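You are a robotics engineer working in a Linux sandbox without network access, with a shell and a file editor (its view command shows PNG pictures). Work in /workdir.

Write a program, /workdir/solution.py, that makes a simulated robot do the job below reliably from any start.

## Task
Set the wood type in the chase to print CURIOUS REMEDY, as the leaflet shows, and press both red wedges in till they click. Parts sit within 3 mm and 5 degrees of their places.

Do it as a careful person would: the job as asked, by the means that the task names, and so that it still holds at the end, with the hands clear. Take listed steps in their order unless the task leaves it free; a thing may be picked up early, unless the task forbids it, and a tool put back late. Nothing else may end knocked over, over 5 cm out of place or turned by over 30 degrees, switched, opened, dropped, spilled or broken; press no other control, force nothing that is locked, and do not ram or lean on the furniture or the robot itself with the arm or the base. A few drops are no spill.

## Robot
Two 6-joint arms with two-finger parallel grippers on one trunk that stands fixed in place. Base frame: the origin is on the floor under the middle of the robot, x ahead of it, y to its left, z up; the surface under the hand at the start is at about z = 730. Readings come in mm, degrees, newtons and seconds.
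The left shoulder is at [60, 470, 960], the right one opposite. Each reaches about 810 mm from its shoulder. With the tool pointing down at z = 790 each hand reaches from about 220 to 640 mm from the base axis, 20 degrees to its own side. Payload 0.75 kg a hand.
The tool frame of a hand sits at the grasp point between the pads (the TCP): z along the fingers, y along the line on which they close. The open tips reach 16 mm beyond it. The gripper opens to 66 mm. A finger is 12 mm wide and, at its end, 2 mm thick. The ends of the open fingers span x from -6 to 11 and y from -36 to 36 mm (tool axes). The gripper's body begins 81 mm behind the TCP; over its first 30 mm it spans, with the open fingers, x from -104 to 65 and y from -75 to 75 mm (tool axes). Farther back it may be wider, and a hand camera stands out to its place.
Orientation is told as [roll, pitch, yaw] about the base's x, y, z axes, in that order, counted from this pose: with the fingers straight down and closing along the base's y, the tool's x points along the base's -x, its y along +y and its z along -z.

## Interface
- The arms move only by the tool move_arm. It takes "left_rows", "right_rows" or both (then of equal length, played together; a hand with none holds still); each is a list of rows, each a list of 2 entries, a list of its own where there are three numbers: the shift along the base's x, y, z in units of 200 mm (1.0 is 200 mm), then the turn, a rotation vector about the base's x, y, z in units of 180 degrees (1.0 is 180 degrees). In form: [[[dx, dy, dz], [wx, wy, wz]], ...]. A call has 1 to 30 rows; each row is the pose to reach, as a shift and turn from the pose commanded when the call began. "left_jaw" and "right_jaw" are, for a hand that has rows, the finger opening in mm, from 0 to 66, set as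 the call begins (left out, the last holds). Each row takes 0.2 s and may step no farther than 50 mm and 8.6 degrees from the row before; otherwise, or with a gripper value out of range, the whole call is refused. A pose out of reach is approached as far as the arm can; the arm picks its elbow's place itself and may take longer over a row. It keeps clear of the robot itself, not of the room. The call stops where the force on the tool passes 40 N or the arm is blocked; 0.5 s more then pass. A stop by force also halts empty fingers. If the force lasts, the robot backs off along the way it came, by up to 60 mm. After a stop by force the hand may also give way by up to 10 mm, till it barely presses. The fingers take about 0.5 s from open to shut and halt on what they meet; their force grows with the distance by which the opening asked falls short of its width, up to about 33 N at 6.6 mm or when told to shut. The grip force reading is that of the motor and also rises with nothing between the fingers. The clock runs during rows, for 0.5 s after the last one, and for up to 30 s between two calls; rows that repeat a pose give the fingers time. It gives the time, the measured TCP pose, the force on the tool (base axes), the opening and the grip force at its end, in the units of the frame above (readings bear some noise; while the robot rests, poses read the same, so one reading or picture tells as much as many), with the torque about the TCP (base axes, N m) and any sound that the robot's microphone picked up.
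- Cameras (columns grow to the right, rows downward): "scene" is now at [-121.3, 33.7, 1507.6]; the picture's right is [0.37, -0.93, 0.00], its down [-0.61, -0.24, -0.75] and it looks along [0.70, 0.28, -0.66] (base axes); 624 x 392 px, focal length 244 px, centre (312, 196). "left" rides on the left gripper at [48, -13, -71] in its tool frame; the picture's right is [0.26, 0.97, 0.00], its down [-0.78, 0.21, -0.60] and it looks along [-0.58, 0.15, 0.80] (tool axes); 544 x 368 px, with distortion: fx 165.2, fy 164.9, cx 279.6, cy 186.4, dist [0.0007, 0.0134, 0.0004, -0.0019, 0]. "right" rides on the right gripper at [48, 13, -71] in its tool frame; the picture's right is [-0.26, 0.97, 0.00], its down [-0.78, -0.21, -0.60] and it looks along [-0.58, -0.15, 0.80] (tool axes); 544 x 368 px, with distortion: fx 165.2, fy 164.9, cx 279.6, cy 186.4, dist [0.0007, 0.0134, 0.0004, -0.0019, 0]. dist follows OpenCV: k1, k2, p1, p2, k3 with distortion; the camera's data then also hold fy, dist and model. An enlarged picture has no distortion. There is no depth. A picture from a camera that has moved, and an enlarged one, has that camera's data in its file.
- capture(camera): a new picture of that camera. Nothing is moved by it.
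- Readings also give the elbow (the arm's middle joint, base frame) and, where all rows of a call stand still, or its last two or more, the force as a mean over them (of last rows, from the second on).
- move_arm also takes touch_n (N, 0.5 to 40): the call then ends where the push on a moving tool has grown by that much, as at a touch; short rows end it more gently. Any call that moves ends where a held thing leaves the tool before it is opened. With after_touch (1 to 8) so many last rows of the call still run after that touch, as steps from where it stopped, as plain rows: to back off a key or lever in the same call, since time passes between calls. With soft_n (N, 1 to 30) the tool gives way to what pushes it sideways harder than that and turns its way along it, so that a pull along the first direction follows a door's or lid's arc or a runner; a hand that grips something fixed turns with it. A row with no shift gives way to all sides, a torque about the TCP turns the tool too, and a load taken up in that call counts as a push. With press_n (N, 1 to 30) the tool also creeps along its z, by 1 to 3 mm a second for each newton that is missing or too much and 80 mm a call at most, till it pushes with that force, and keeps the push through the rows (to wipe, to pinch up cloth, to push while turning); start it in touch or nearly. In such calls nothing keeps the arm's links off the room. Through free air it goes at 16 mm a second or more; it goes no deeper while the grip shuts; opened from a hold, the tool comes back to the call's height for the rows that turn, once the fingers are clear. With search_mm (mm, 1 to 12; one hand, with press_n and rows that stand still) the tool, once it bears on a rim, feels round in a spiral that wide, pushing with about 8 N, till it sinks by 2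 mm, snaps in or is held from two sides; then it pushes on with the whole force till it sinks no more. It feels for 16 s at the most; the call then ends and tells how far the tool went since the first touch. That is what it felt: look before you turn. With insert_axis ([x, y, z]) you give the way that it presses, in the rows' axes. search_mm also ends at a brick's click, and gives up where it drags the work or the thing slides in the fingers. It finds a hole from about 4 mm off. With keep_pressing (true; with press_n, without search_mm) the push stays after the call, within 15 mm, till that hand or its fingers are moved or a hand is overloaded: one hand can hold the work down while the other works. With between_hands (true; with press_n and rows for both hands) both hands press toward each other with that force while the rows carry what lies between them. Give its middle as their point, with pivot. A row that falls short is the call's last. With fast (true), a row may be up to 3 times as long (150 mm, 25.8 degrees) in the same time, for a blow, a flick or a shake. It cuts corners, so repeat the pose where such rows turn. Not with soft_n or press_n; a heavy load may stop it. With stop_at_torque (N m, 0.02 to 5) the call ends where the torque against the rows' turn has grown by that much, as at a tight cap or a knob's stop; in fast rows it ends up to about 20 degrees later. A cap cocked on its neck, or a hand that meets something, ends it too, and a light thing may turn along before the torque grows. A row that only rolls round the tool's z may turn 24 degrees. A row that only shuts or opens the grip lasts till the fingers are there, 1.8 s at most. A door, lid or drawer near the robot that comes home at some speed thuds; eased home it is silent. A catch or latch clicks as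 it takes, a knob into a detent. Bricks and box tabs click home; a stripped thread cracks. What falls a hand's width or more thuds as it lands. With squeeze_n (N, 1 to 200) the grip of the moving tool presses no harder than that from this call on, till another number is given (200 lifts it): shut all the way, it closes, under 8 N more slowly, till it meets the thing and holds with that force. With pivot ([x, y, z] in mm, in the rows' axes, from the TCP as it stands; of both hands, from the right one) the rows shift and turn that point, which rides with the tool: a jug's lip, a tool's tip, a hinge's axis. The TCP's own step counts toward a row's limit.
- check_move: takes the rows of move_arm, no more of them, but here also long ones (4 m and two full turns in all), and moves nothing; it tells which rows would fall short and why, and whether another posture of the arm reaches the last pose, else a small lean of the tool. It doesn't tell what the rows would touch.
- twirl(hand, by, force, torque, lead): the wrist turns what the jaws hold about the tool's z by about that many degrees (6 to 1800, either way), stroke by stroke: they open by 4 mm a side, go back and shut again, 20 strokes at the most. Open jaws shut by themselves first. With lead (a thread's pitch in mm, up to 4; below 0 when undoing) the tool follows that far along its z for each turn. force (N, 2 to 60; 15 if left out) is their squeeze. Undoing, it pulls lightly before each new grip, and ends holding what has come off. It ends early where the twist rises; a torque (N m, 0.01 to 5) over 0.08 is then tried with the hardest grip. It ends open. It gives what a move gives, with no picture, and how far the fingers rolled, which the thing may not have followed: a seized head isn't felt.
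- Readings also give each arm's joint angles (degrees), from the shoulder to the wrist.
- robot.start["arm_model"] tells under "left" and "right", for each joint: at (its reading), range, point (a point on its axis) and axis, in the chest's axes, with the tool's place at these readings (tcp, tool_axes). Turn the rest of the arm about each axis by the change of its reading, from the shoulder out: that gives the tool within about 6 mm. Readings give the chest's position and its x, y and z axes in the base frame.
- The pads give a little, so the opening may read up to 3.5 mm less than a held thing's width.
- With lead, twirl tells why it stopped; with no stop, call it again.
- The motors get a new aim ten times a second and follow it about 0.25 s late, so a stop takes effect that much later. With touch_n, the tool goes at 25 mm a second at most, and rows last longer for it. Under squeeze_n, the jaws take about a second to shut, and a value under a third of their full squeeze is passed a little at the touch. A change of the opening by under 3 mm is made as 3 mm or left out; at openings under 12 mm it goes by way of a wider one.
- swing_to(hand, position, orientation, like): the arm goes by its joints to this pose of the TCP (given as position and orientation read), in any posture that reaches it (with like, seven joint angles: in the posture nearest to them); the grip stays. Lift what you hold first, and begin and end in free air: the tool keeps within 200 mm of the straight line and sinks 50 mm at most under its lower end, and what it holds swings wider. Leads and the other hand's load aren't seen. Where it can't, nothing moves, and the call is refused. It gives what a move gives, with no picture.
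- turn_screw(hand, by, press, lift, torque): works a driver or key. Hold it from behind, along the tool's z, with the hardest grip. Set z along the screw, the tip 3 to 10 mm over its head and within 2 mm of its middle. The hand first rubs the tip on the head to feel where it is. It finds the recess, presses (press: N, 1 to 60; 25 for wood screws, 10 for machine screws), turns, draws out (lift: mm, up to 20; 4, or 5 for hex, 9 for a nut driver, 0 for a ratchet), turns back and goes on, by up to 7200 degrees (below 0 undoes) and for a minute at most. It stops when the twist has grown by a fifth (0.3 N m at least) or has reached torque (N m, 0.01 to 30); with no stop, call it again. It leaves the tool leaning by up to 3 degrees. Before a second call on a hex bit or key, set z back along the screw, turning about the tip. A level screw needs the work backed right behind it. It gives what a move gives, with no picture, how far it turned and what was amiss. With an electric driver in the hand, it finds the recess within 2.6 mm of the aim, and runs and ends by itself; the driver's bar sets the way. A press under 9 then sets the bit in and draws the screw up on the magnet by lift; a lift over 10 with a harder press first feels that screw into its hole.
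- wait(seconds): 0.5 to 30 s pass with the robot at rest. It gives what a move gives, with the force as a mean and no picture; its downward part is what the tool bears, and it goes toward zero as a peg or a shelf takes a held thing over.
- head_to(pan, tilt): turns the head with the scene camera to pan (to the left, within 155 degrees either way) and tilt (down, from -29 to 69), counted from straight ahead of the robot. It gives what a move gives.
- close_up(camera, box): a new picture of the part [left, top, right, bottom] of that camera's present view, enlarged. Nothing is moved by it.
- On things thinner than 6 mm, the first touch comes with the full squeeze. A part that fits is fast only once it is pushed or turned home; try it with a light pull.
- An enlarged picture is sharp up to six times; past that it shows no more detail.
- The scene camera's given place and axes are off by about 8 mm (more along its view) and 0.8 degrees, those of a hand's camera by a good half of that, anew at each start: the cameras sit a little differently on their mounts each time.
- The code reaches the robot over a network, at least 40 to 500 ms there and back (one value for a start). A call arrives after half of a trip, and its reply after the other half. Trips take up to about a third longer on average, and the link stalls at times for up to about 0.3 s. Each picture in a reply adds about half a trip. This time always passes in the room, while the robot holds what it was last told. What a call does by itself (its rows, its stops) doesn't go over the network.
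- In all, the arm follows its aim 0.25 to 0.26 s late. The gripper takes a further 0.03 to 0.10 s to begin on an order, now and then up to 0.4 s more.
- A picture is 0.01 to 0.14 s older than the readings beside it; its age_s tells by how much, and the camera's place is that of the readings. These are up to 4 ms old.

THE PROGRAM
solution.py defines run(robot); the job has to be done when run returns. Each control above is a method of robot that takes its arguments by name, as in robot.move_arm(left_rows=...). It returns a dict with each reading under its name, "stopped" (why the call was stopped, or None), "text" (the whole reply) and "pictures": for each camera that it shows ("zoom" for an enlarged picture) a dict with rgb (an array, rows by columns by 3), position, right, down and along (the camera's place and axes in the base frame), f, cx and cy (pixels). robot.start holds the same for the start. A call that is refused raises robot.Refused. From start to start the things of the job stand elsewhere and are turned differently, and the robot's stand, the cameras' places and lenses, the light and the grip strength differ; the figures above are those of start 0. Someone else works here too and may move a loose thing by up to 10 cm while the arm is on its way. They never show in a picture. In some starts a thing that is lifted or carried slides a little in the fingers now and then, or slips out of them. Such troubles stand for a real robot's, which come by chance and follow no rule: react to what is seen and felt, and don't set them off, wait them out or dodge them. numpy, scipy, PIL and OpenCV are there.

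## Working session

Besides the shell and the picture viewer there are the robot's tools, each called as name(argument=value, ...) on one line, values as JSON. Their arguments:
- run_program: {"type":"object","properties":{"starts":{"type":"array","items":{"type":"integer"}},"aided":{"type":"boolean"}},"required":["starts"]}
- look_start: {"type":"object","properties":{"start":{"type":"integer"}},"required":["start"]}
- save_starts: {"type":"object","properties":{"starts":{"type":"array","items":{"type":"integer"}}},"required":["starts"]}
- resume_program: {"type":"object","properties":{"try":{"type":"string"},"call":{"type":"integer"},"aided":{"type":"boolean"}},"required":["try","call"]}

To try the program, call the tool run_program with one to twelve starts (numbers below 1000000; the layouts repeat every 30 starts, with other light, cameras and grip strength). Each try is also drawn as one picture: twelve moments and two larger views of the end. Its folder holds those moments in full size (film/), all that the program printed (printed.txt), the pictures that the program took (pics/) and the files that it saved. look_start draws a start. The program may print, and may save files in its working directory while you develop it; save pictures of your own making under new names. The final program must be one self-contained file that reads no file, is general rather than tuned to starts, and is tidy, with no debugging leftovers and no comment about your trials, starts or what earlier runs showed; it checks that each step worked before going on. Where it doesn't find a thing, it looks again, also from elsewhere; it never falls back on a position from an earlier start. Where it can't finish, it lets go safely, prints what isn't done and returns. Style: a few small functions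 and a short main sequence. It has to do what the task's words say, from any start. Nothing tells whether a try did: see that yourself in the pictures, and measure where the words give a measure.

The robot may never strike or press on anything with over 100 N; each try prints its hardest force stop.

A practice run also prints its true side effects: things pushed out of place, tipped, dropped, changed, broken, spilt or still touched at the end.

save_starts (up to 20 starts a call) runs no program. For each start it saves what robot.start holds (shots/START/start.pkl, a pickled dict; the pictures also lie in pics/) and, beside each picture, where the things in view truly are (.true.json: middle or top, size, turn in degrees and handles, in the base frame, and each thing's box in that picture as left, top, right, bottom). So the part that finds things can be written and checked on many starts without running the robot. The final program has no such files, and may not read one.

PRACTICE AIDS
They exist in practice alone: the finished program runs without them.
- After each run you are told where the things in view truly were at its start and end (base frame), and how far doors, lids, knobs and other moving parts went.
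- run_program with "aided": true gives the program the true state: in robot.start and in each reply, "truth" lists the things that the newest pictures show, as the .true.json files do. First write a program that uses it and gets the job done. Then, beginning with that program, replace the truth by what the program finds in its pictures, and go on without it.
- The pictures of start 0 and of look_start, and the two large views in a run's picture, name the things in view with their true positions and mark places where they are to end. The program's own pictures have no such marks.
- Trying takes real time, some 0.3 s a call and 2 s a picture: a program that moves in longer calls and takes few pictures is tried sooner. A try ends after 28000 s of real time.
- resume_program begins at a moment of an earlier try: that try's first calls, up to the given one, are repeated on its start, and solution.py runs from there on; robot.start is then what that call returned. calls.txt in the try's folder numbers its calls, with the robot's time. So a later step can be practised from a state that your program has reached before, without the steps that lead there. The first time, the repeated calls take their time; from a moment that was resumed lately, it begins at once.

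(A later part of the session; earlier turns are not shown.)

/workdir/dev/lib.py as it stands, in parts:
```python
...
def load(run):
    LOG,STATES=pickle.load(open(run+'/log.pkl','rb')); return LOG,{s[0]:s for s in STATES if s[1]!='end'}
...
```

View /workdir/runs/041_start88/film.png

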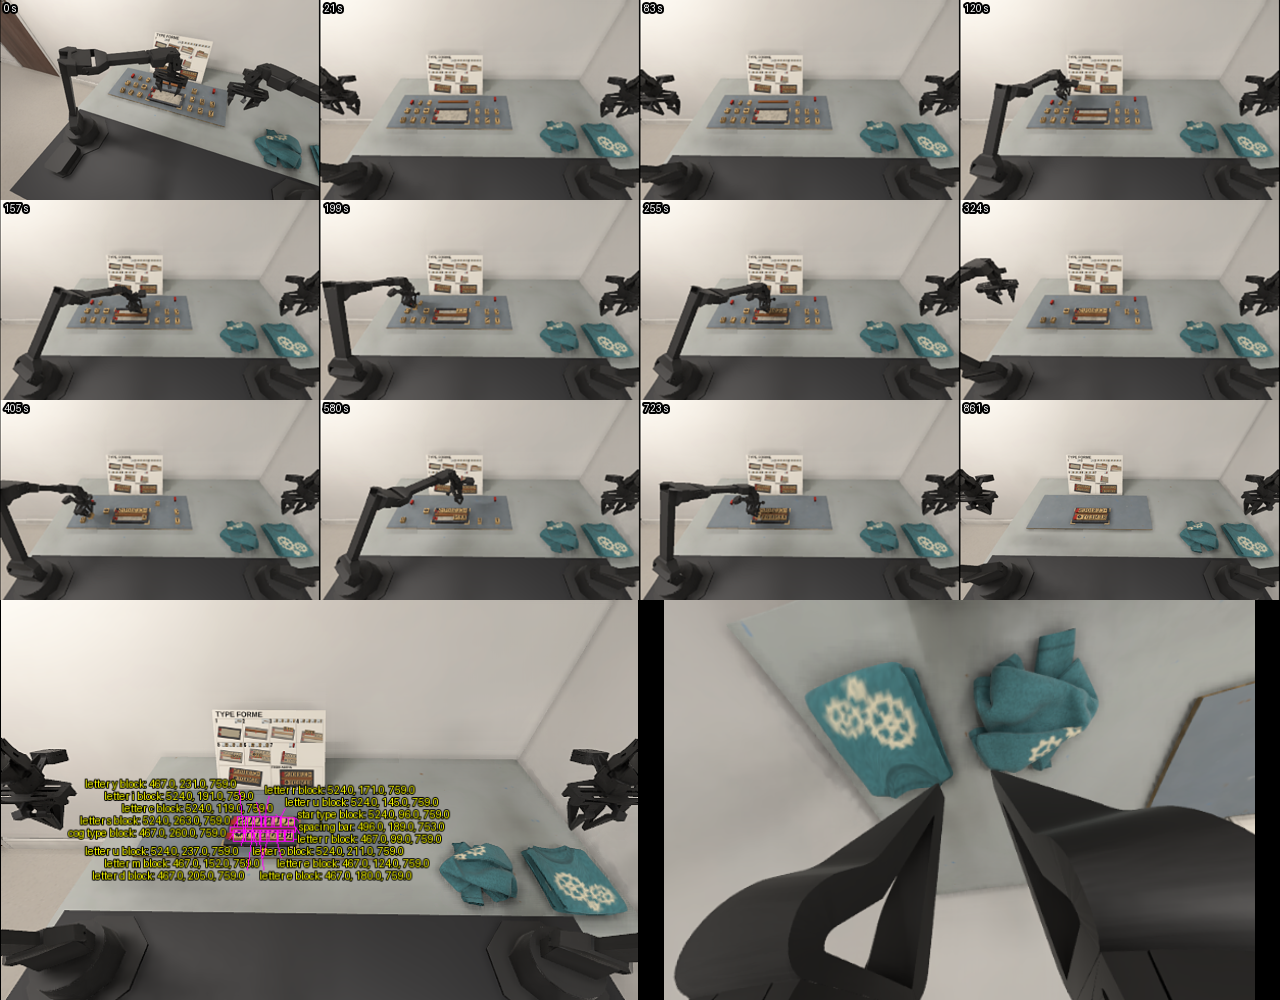

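```bash
cd /workdir; ls runs/041_start88 runs/041_start88/film; ls runs/041_start88/pics | tail -5; head -5 runs/041_start88/calls.txt | cut -c1-300; tail -12 runs/041_start88/calls.txt | cut -c1-300
```

```text
runs/041_start88:
calls.txt
film
film.png
pics
printed.txt
solution.py

runs/041_start88/film:
00_0s.png
01_21s.png
02_83s.png
03_120s.png
04_157s.png
05_199s.png
06_255s.png
07_324s.png
08_405s.png
09_580s.png
10_723s.png
11_861s.png
375_zoom.png
382_zoom.json
382_zoom.png
383_zoom.json
383_zoom.png
1 1.6 s move_arm
2 2.5 s swing_to
3 7.2 s move_arm
4 7.3 s close_up
5 9.0 s move_arm
326 836.9 s move_arm
327 837.0 s close_up
328 842.6 s move_arm
329 846.5 s move_arm
330 846.6 s close_up
331 848.9 s move_arm
332 850.3 s move_arm
333 852.1 s move_arm
334 857.2 s move_arm
335 859.2 s move_arm
336 859.3 s close_up
337 860.6 s close_up
```

```bash
cd /workdir && cat > dev/ends.py <<'P'
import sys, glob, json, numpy as np, cv2
runs = sorted(glob.glob(f'runs/{sys.argv[1]}_start*'), key=lambda r: int(r.split('start')[1]))
tiles = []
for r in runs:
    best = None
    for f in sorted(glob.glob(r + '/pics/*_zoom.json'))[-3:]:
        d = json.load(open(f))
        R = np.transpose([d['right'], d['down'], d['along']])
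        if d['position'][2] < 1400: continue
        l = (np.array([495, 190, 760]) - d['position']) @ R
        u, v = d['cx'] + d['f'] * l[0] / l[2], d['cy'] + d['f'] * l[1] / l[2]
        im = cv2.imread(f[:-4] + 'png')
        off = abs(u - im.shape[1] / 2)
        if best is None or off < best[0]: best = (off, im, u, v, d['f'] / l[2])
    _, im, u, v, s = best
    # the chase's place in the picture is a little off; centre on the red wedges
    k = 1.55 / s
    M = np.array([[k, 0, 220 - k * u], [0, k, 125 - k * v]])
    t = cv2.warpAffine(im, M, (440, 250), flags=cv2.INTER_CUBIC)
    cv2.putText(t, r.split('_')[1], (4, 16), 0, 0.55, (0, 255, 255), 2)
    tiles.append(t)
while len(tiles) % 3: tiles.append(0 * tiles[0])
cv2.imwrite('/tmp/ends.png', np.vstack([np.hstack(tiles[i:i + 3]) for i in range(0, len(tiles), 3)]))
P
python dev/ends.py 041; for r in runs/041_start*; do echo $r $(grep -c . $r/calls.txt) $(grep -v -E "^[0-9]+ [0-9.]+ s [a-z_]+$" $r/calls.txt | head -3); done
```

```text
runs/041_start80 337
runs/041_start81 328
runs/041_start82 312
runs/041_start83 308
runs/041_start84 316
runs/041_start85 307
runs/041_start86 326
runs/041_start87 317
runs/041_start88 337
runs/041_start89 312
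runs/041_start90 332
runs/041_start91 325
```

View /tmp/ends.png

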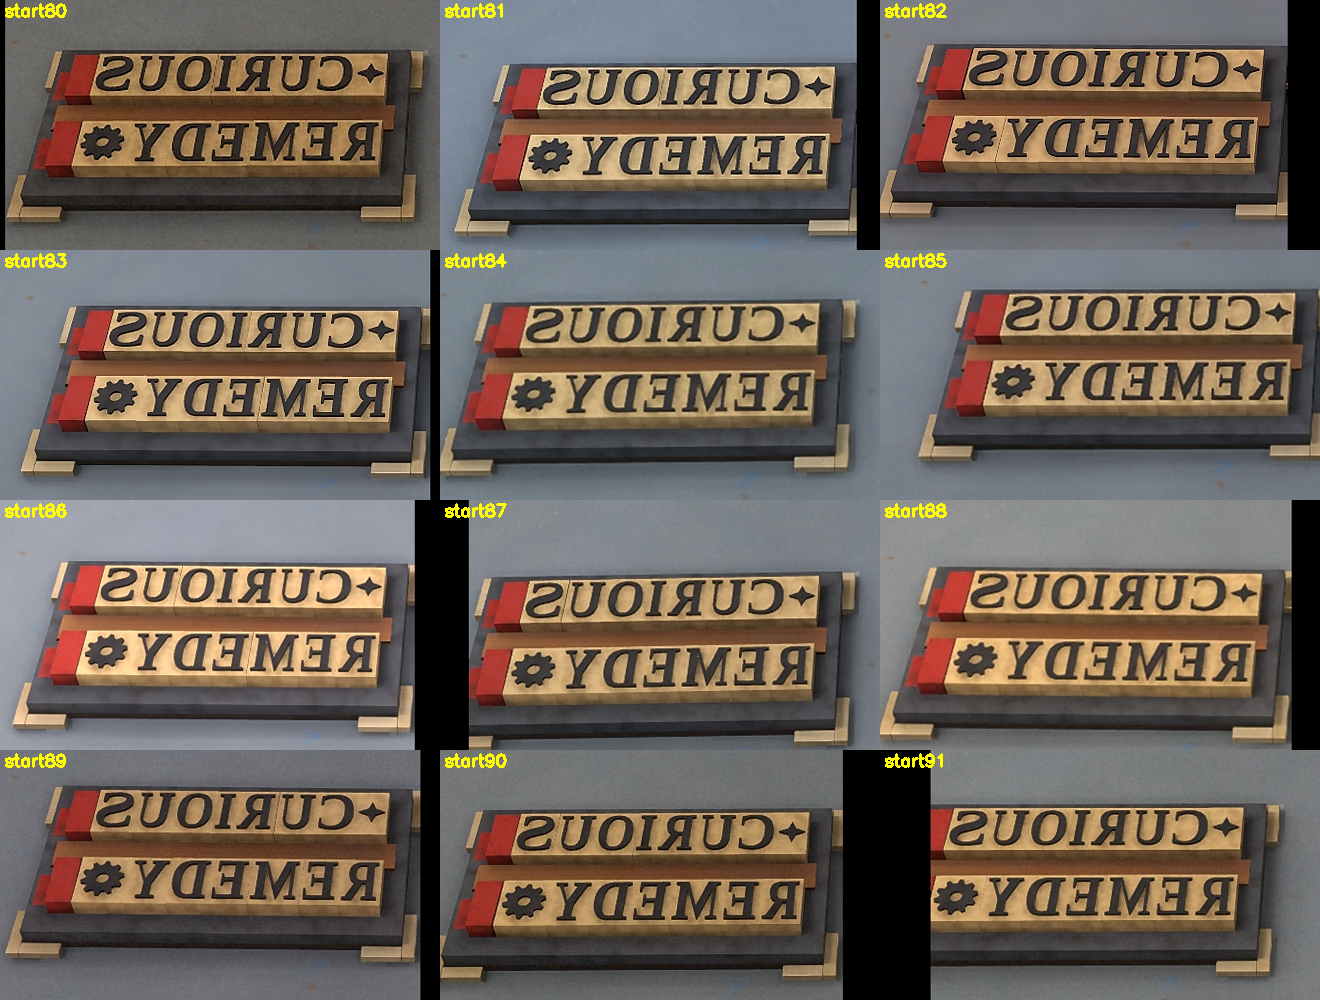

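```bash
cd /workdir && cat runs/041_start91/pics/$(ls runs/041_start91/pics | tail -2 | head -1) | head -c 700; echo; python - <<'P'
import glob, json, numpy as np
for r in sorted(glob.glob('runs/041_start*')):
    seq=[]
    for f in sorted(glob.glob(r+'/pics/*_zoom.json')):
        d=json.load(open(f)); p=d['position']
        seq.append((f.split('/')[-1][:3], 'H' if p[2]>1400 else 'h'))
    s=''.join(c for _,c in seq)
    import re
    groups=[(seq[m.start()][0], len(m.group())) for m in re.finditer('H+',s)]
    print(r, s.count('h'), groups)
P
```

```text
{"position": [-118.3, 0.1, 1501.6], "right": [0.0008, -1.0, 0.0], "down": [-0.7075, -0.0006, -0.7067], "along": [0.7067, 0.0006, -0.7075], "f": 1545.2, "cx": 751.1, "cy": 79.4, "age_s": 0.043}
runs/041_start80 79 [('013', 7), ('046', 5), ('082', 5), ('384', 1)]
runs/041_start81 76 [('013', 7), ('046', 6), ('067', 5), ('374', 2)]
runs/041_start82 74 [('013', 8), ('050', 5), ('357', 2)]
runs/041_start83 74 [('014', 7), ('047', 5), ('353', 2)]
runs/041_start84 75 [('013', 7), ('054', 5), ('362', 1)]
runs/041_start85 74 [('013', 7), ('048', 5), ('352', 1)]
runs/041_start86 74 [('013', 8), ('049', 5), ('371', 2)]
runs/041_start87 75 [('013', 8), ('052', 5), ('361', 2)]
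runs/041_start88 77 [('013', 7), ('046', 5), ('242', 5), ('356', 5), ('382', 2)]
runs/041_start89 75 [('013', 8), ('049', 6), ('353', 2)]
runs/041_start90 79 [('013', 7), ('063', 5), ('282', 5), ('377', 2)]
runs/041_start91 74 [('013', 8), ('054', 5), ('370', 2)]
```

```bash
cd /workdir && cat > dev/around.py <<'P'
import sys, glob, json, numpy as np, cv2
rows = []
for spec in sys.argv[1:]:
    r, n = spec.split(':'); n = int(n)
    fs = sorted(glob.glob(f'runs/{r}/pics/*_zoom.png'))
    k = [int(f.split('/')[-1][:3]) for f in fs].index(n)
    pick = [fs[k - 2], fs[k - 1], fs[k + 2], fs[k + 3], fs[k + 4]]
    tiles = []
    for f in pick:
        t = cv2.resize(cv2.imread(f), (390, 250), interpolation=cv2.INTER_AREA)
        cv2.putText(t, r[4:] + ' ' + f.split('/')[-1][:3], (4, 16), 0, 0.55, (0, 255, 255), 2)
        tiles.append(t)
    rows.append(np.hstack(tiles))
cv2.imwrite('/tmp/around.png', np.vstack(rows))
P
python dev/around.py 041_start80:82 041_start81:67 041_start88:242 041_start88:356 041_start90:282; ls runs/041_start91/pics/*_zoom.png | tail -2; python - <<'P'
import cv2,glob,numpy as np
fs=sorted(glob.glob('/workdir/runs/041_start91/pics/*_zoom.png'))[-2:]
cv2.imwrite('/tmp/e91.png',np.hstack([cv2.resize(cv2.imread(f),(624,392)) for f in fs]))
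P
```

```text
runs/041_start91/pics/370_zoom.png
runs/041_start91/pics/371_zoom.png
```

View /tmp/around.png

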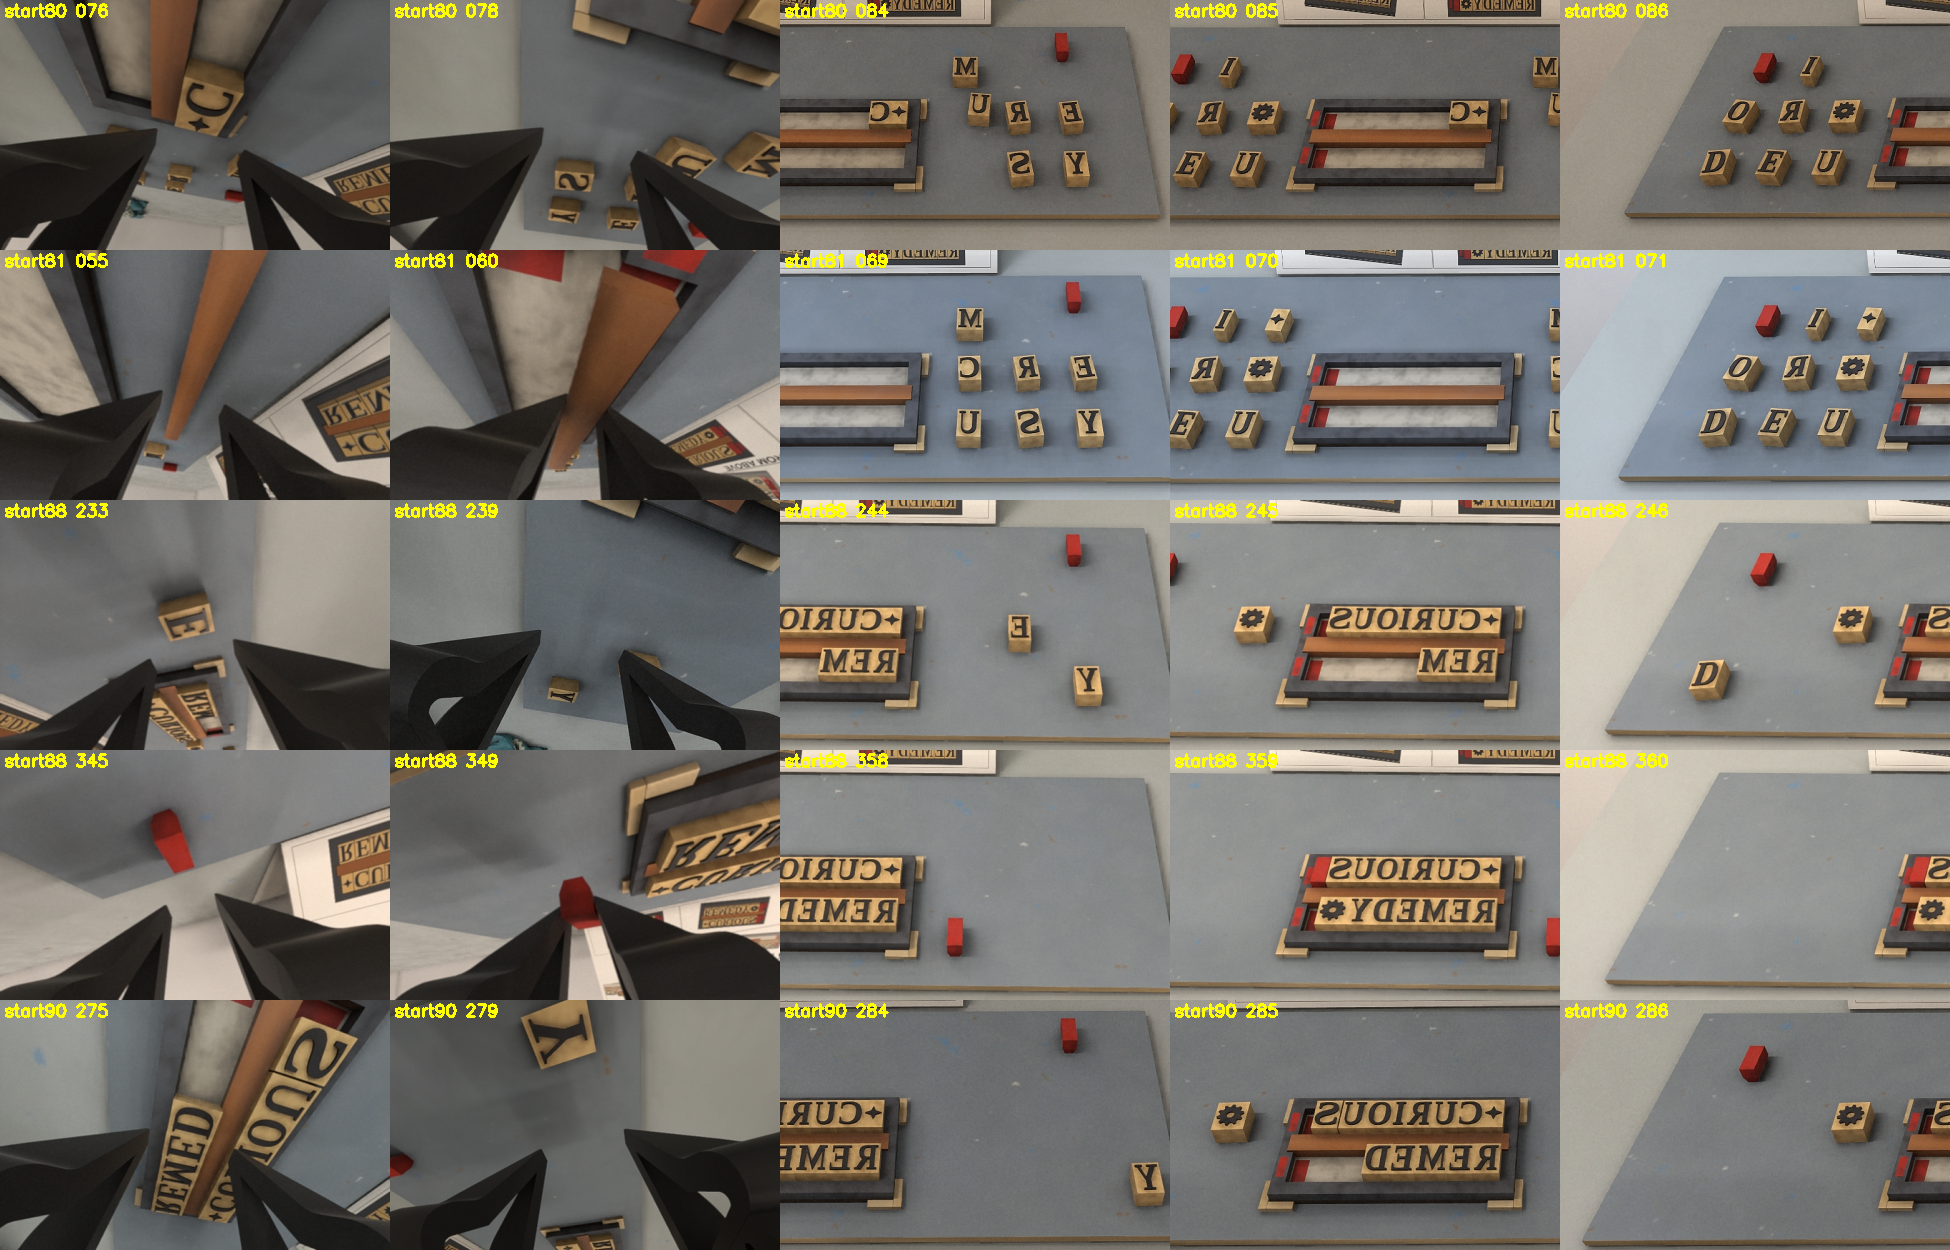

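View /tmp/e91.png

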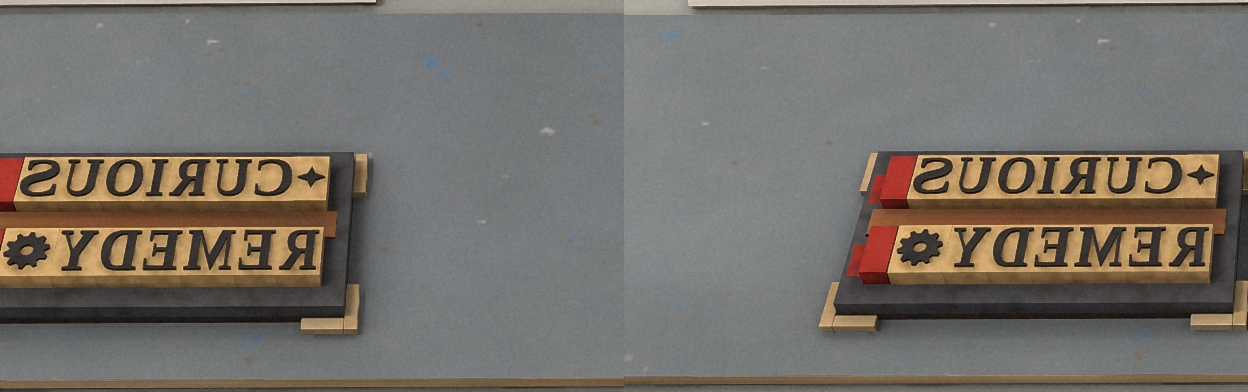

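```bash
cd /workdir && python - <<'P'
import glob, cv2, numpy as np
def row(r, lo, hi, skip=()):
    fs=[f for f in sorted(glob.glob(f'runs/{r}/pics/*_zoom.png')) if lo<=int(f.split('/')[-1][:3])<=hi and int(f.split('/')[-1][:3]) not in skip]
    print(r,[f.split('/')[-1][:3] for f in fs])
    ts=[]
    for f in fs[:6]:
        t=cv2.resize(cv2.imread(f),(330,220),interpolation=cv2.INTER_AREA)
        cv2.putText(t,r[4:]+' '+f.split('/')[-1][:3],(4,16),0,0.55,(0,255,255),2); ts.append(t)
    while len(ts)<6: ts.append(0*ts[0])
    return np.hstack(ts)
cv2.imwrite('/tmp/a.png',np.vstack([row('041_start81',25,56,(46,47,50,51)),row('041_start90',28,67,(63,64,65,67)),row('041_start88',345,375,(356,357,359,360))]))
P
sed -n 296,318p runs/041_start88/calls.txt | tr '\n' ';'; echo; sed -n 24,50p runs/041_start81/calls.txt | tr '\n' ';'; echo;  sed -n 24,56p runs/041_start90/calls.txt | tr '\n' ';'
```

```text
041_start81 ['028', '034', '036', '048', '049', '055']
041_start90 ['030', '036', '038', '043', '047', '049', '056', '066']
041_start88 ['345', '349', '358', '363', '368', '372', '375']
296 763.9 s move_arm;297 770.8 s move_arm;298 772.8 s move_arm;299 777.9 s move_arm;300 779.8 s move_arm;301 779.9 s close_up;302 782.5 s move_arm;303 785.4 s move_arm;304 788.2 s move_arm;305 788.4 s close_up;306 793.6 s move_arm;307 796.2 s move_arm;308 799.9 s move_arm;309 805.0 s move_arm;310 807.4 s move_arm;311 807.5 s close_up;312 807.7 s close_up;313 807.9 s close_up;314 808.1 s close_up;315 808.3 s close_up;316 815.5 s move_arm;317 817.4 s move_arm;318 817.5 s close_up;
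24 87.8 s move_arm;25 88.6 s move_arm;26 88.7 s close_up;27 90.1 s move_arm;28 90.2 s close_up;29 92.9 s move_arm;30 96.3 s move_arm;31 98.5 s move_arm;32 99.3 s swing_to;33 104.4 s move_arm;34 105.6 s move_arm;35 105.7 s close_up;36 105.9 s close_up;37 106.0 s close_up;38 106.2 s close_up;39 106.4 s close_up;40 107.5 s close_up;41 113.9 s move_arm;42 114.7 s move_arm;43 114.8 s close_up;44 117.5 s move_arm;45 120.3 s move_arm;46 123.6 s move_arm;47 123.7 s close_up;48 127.9 s move_arm;49 132.7 s move_arm;50 135.8 s move_arm;
24 80.0 s close_up;25 83.2 s move_arm;26 88.4 s move_arm;27 89.2 s move_arm;28 89.3 s close_up;29 91.0 s move_arm;30 91.0 s close_up;31 93.7 s move_arm;32 96.5 s move_arm;33 97.7 s move_arm;34 97.7 s close_up;35 100.3 s move_arm;36 103.3 s move_arm;37 103.4 s close_up;38 105.2 s move_arm;39 105.2 s close_up;40 107.9 s move_arm;41 108.7 s move_arm;42 111.5 s move_arm;43 114.3 s move_arm;44 114.4 s close_up;45 116.1 s move_arm;46 120.9 s move_arm;47 123.9 s move_arm;48 128.5 s move_arm;49 128.6 s close_up;50 128.7 s close_up;51 128.9 s close_up;52 129.0 s close_up;53 129.1 s close_up;54 135.7 s move_arm;55 136.0 s close_up;56 138.6 s move_arm;
```

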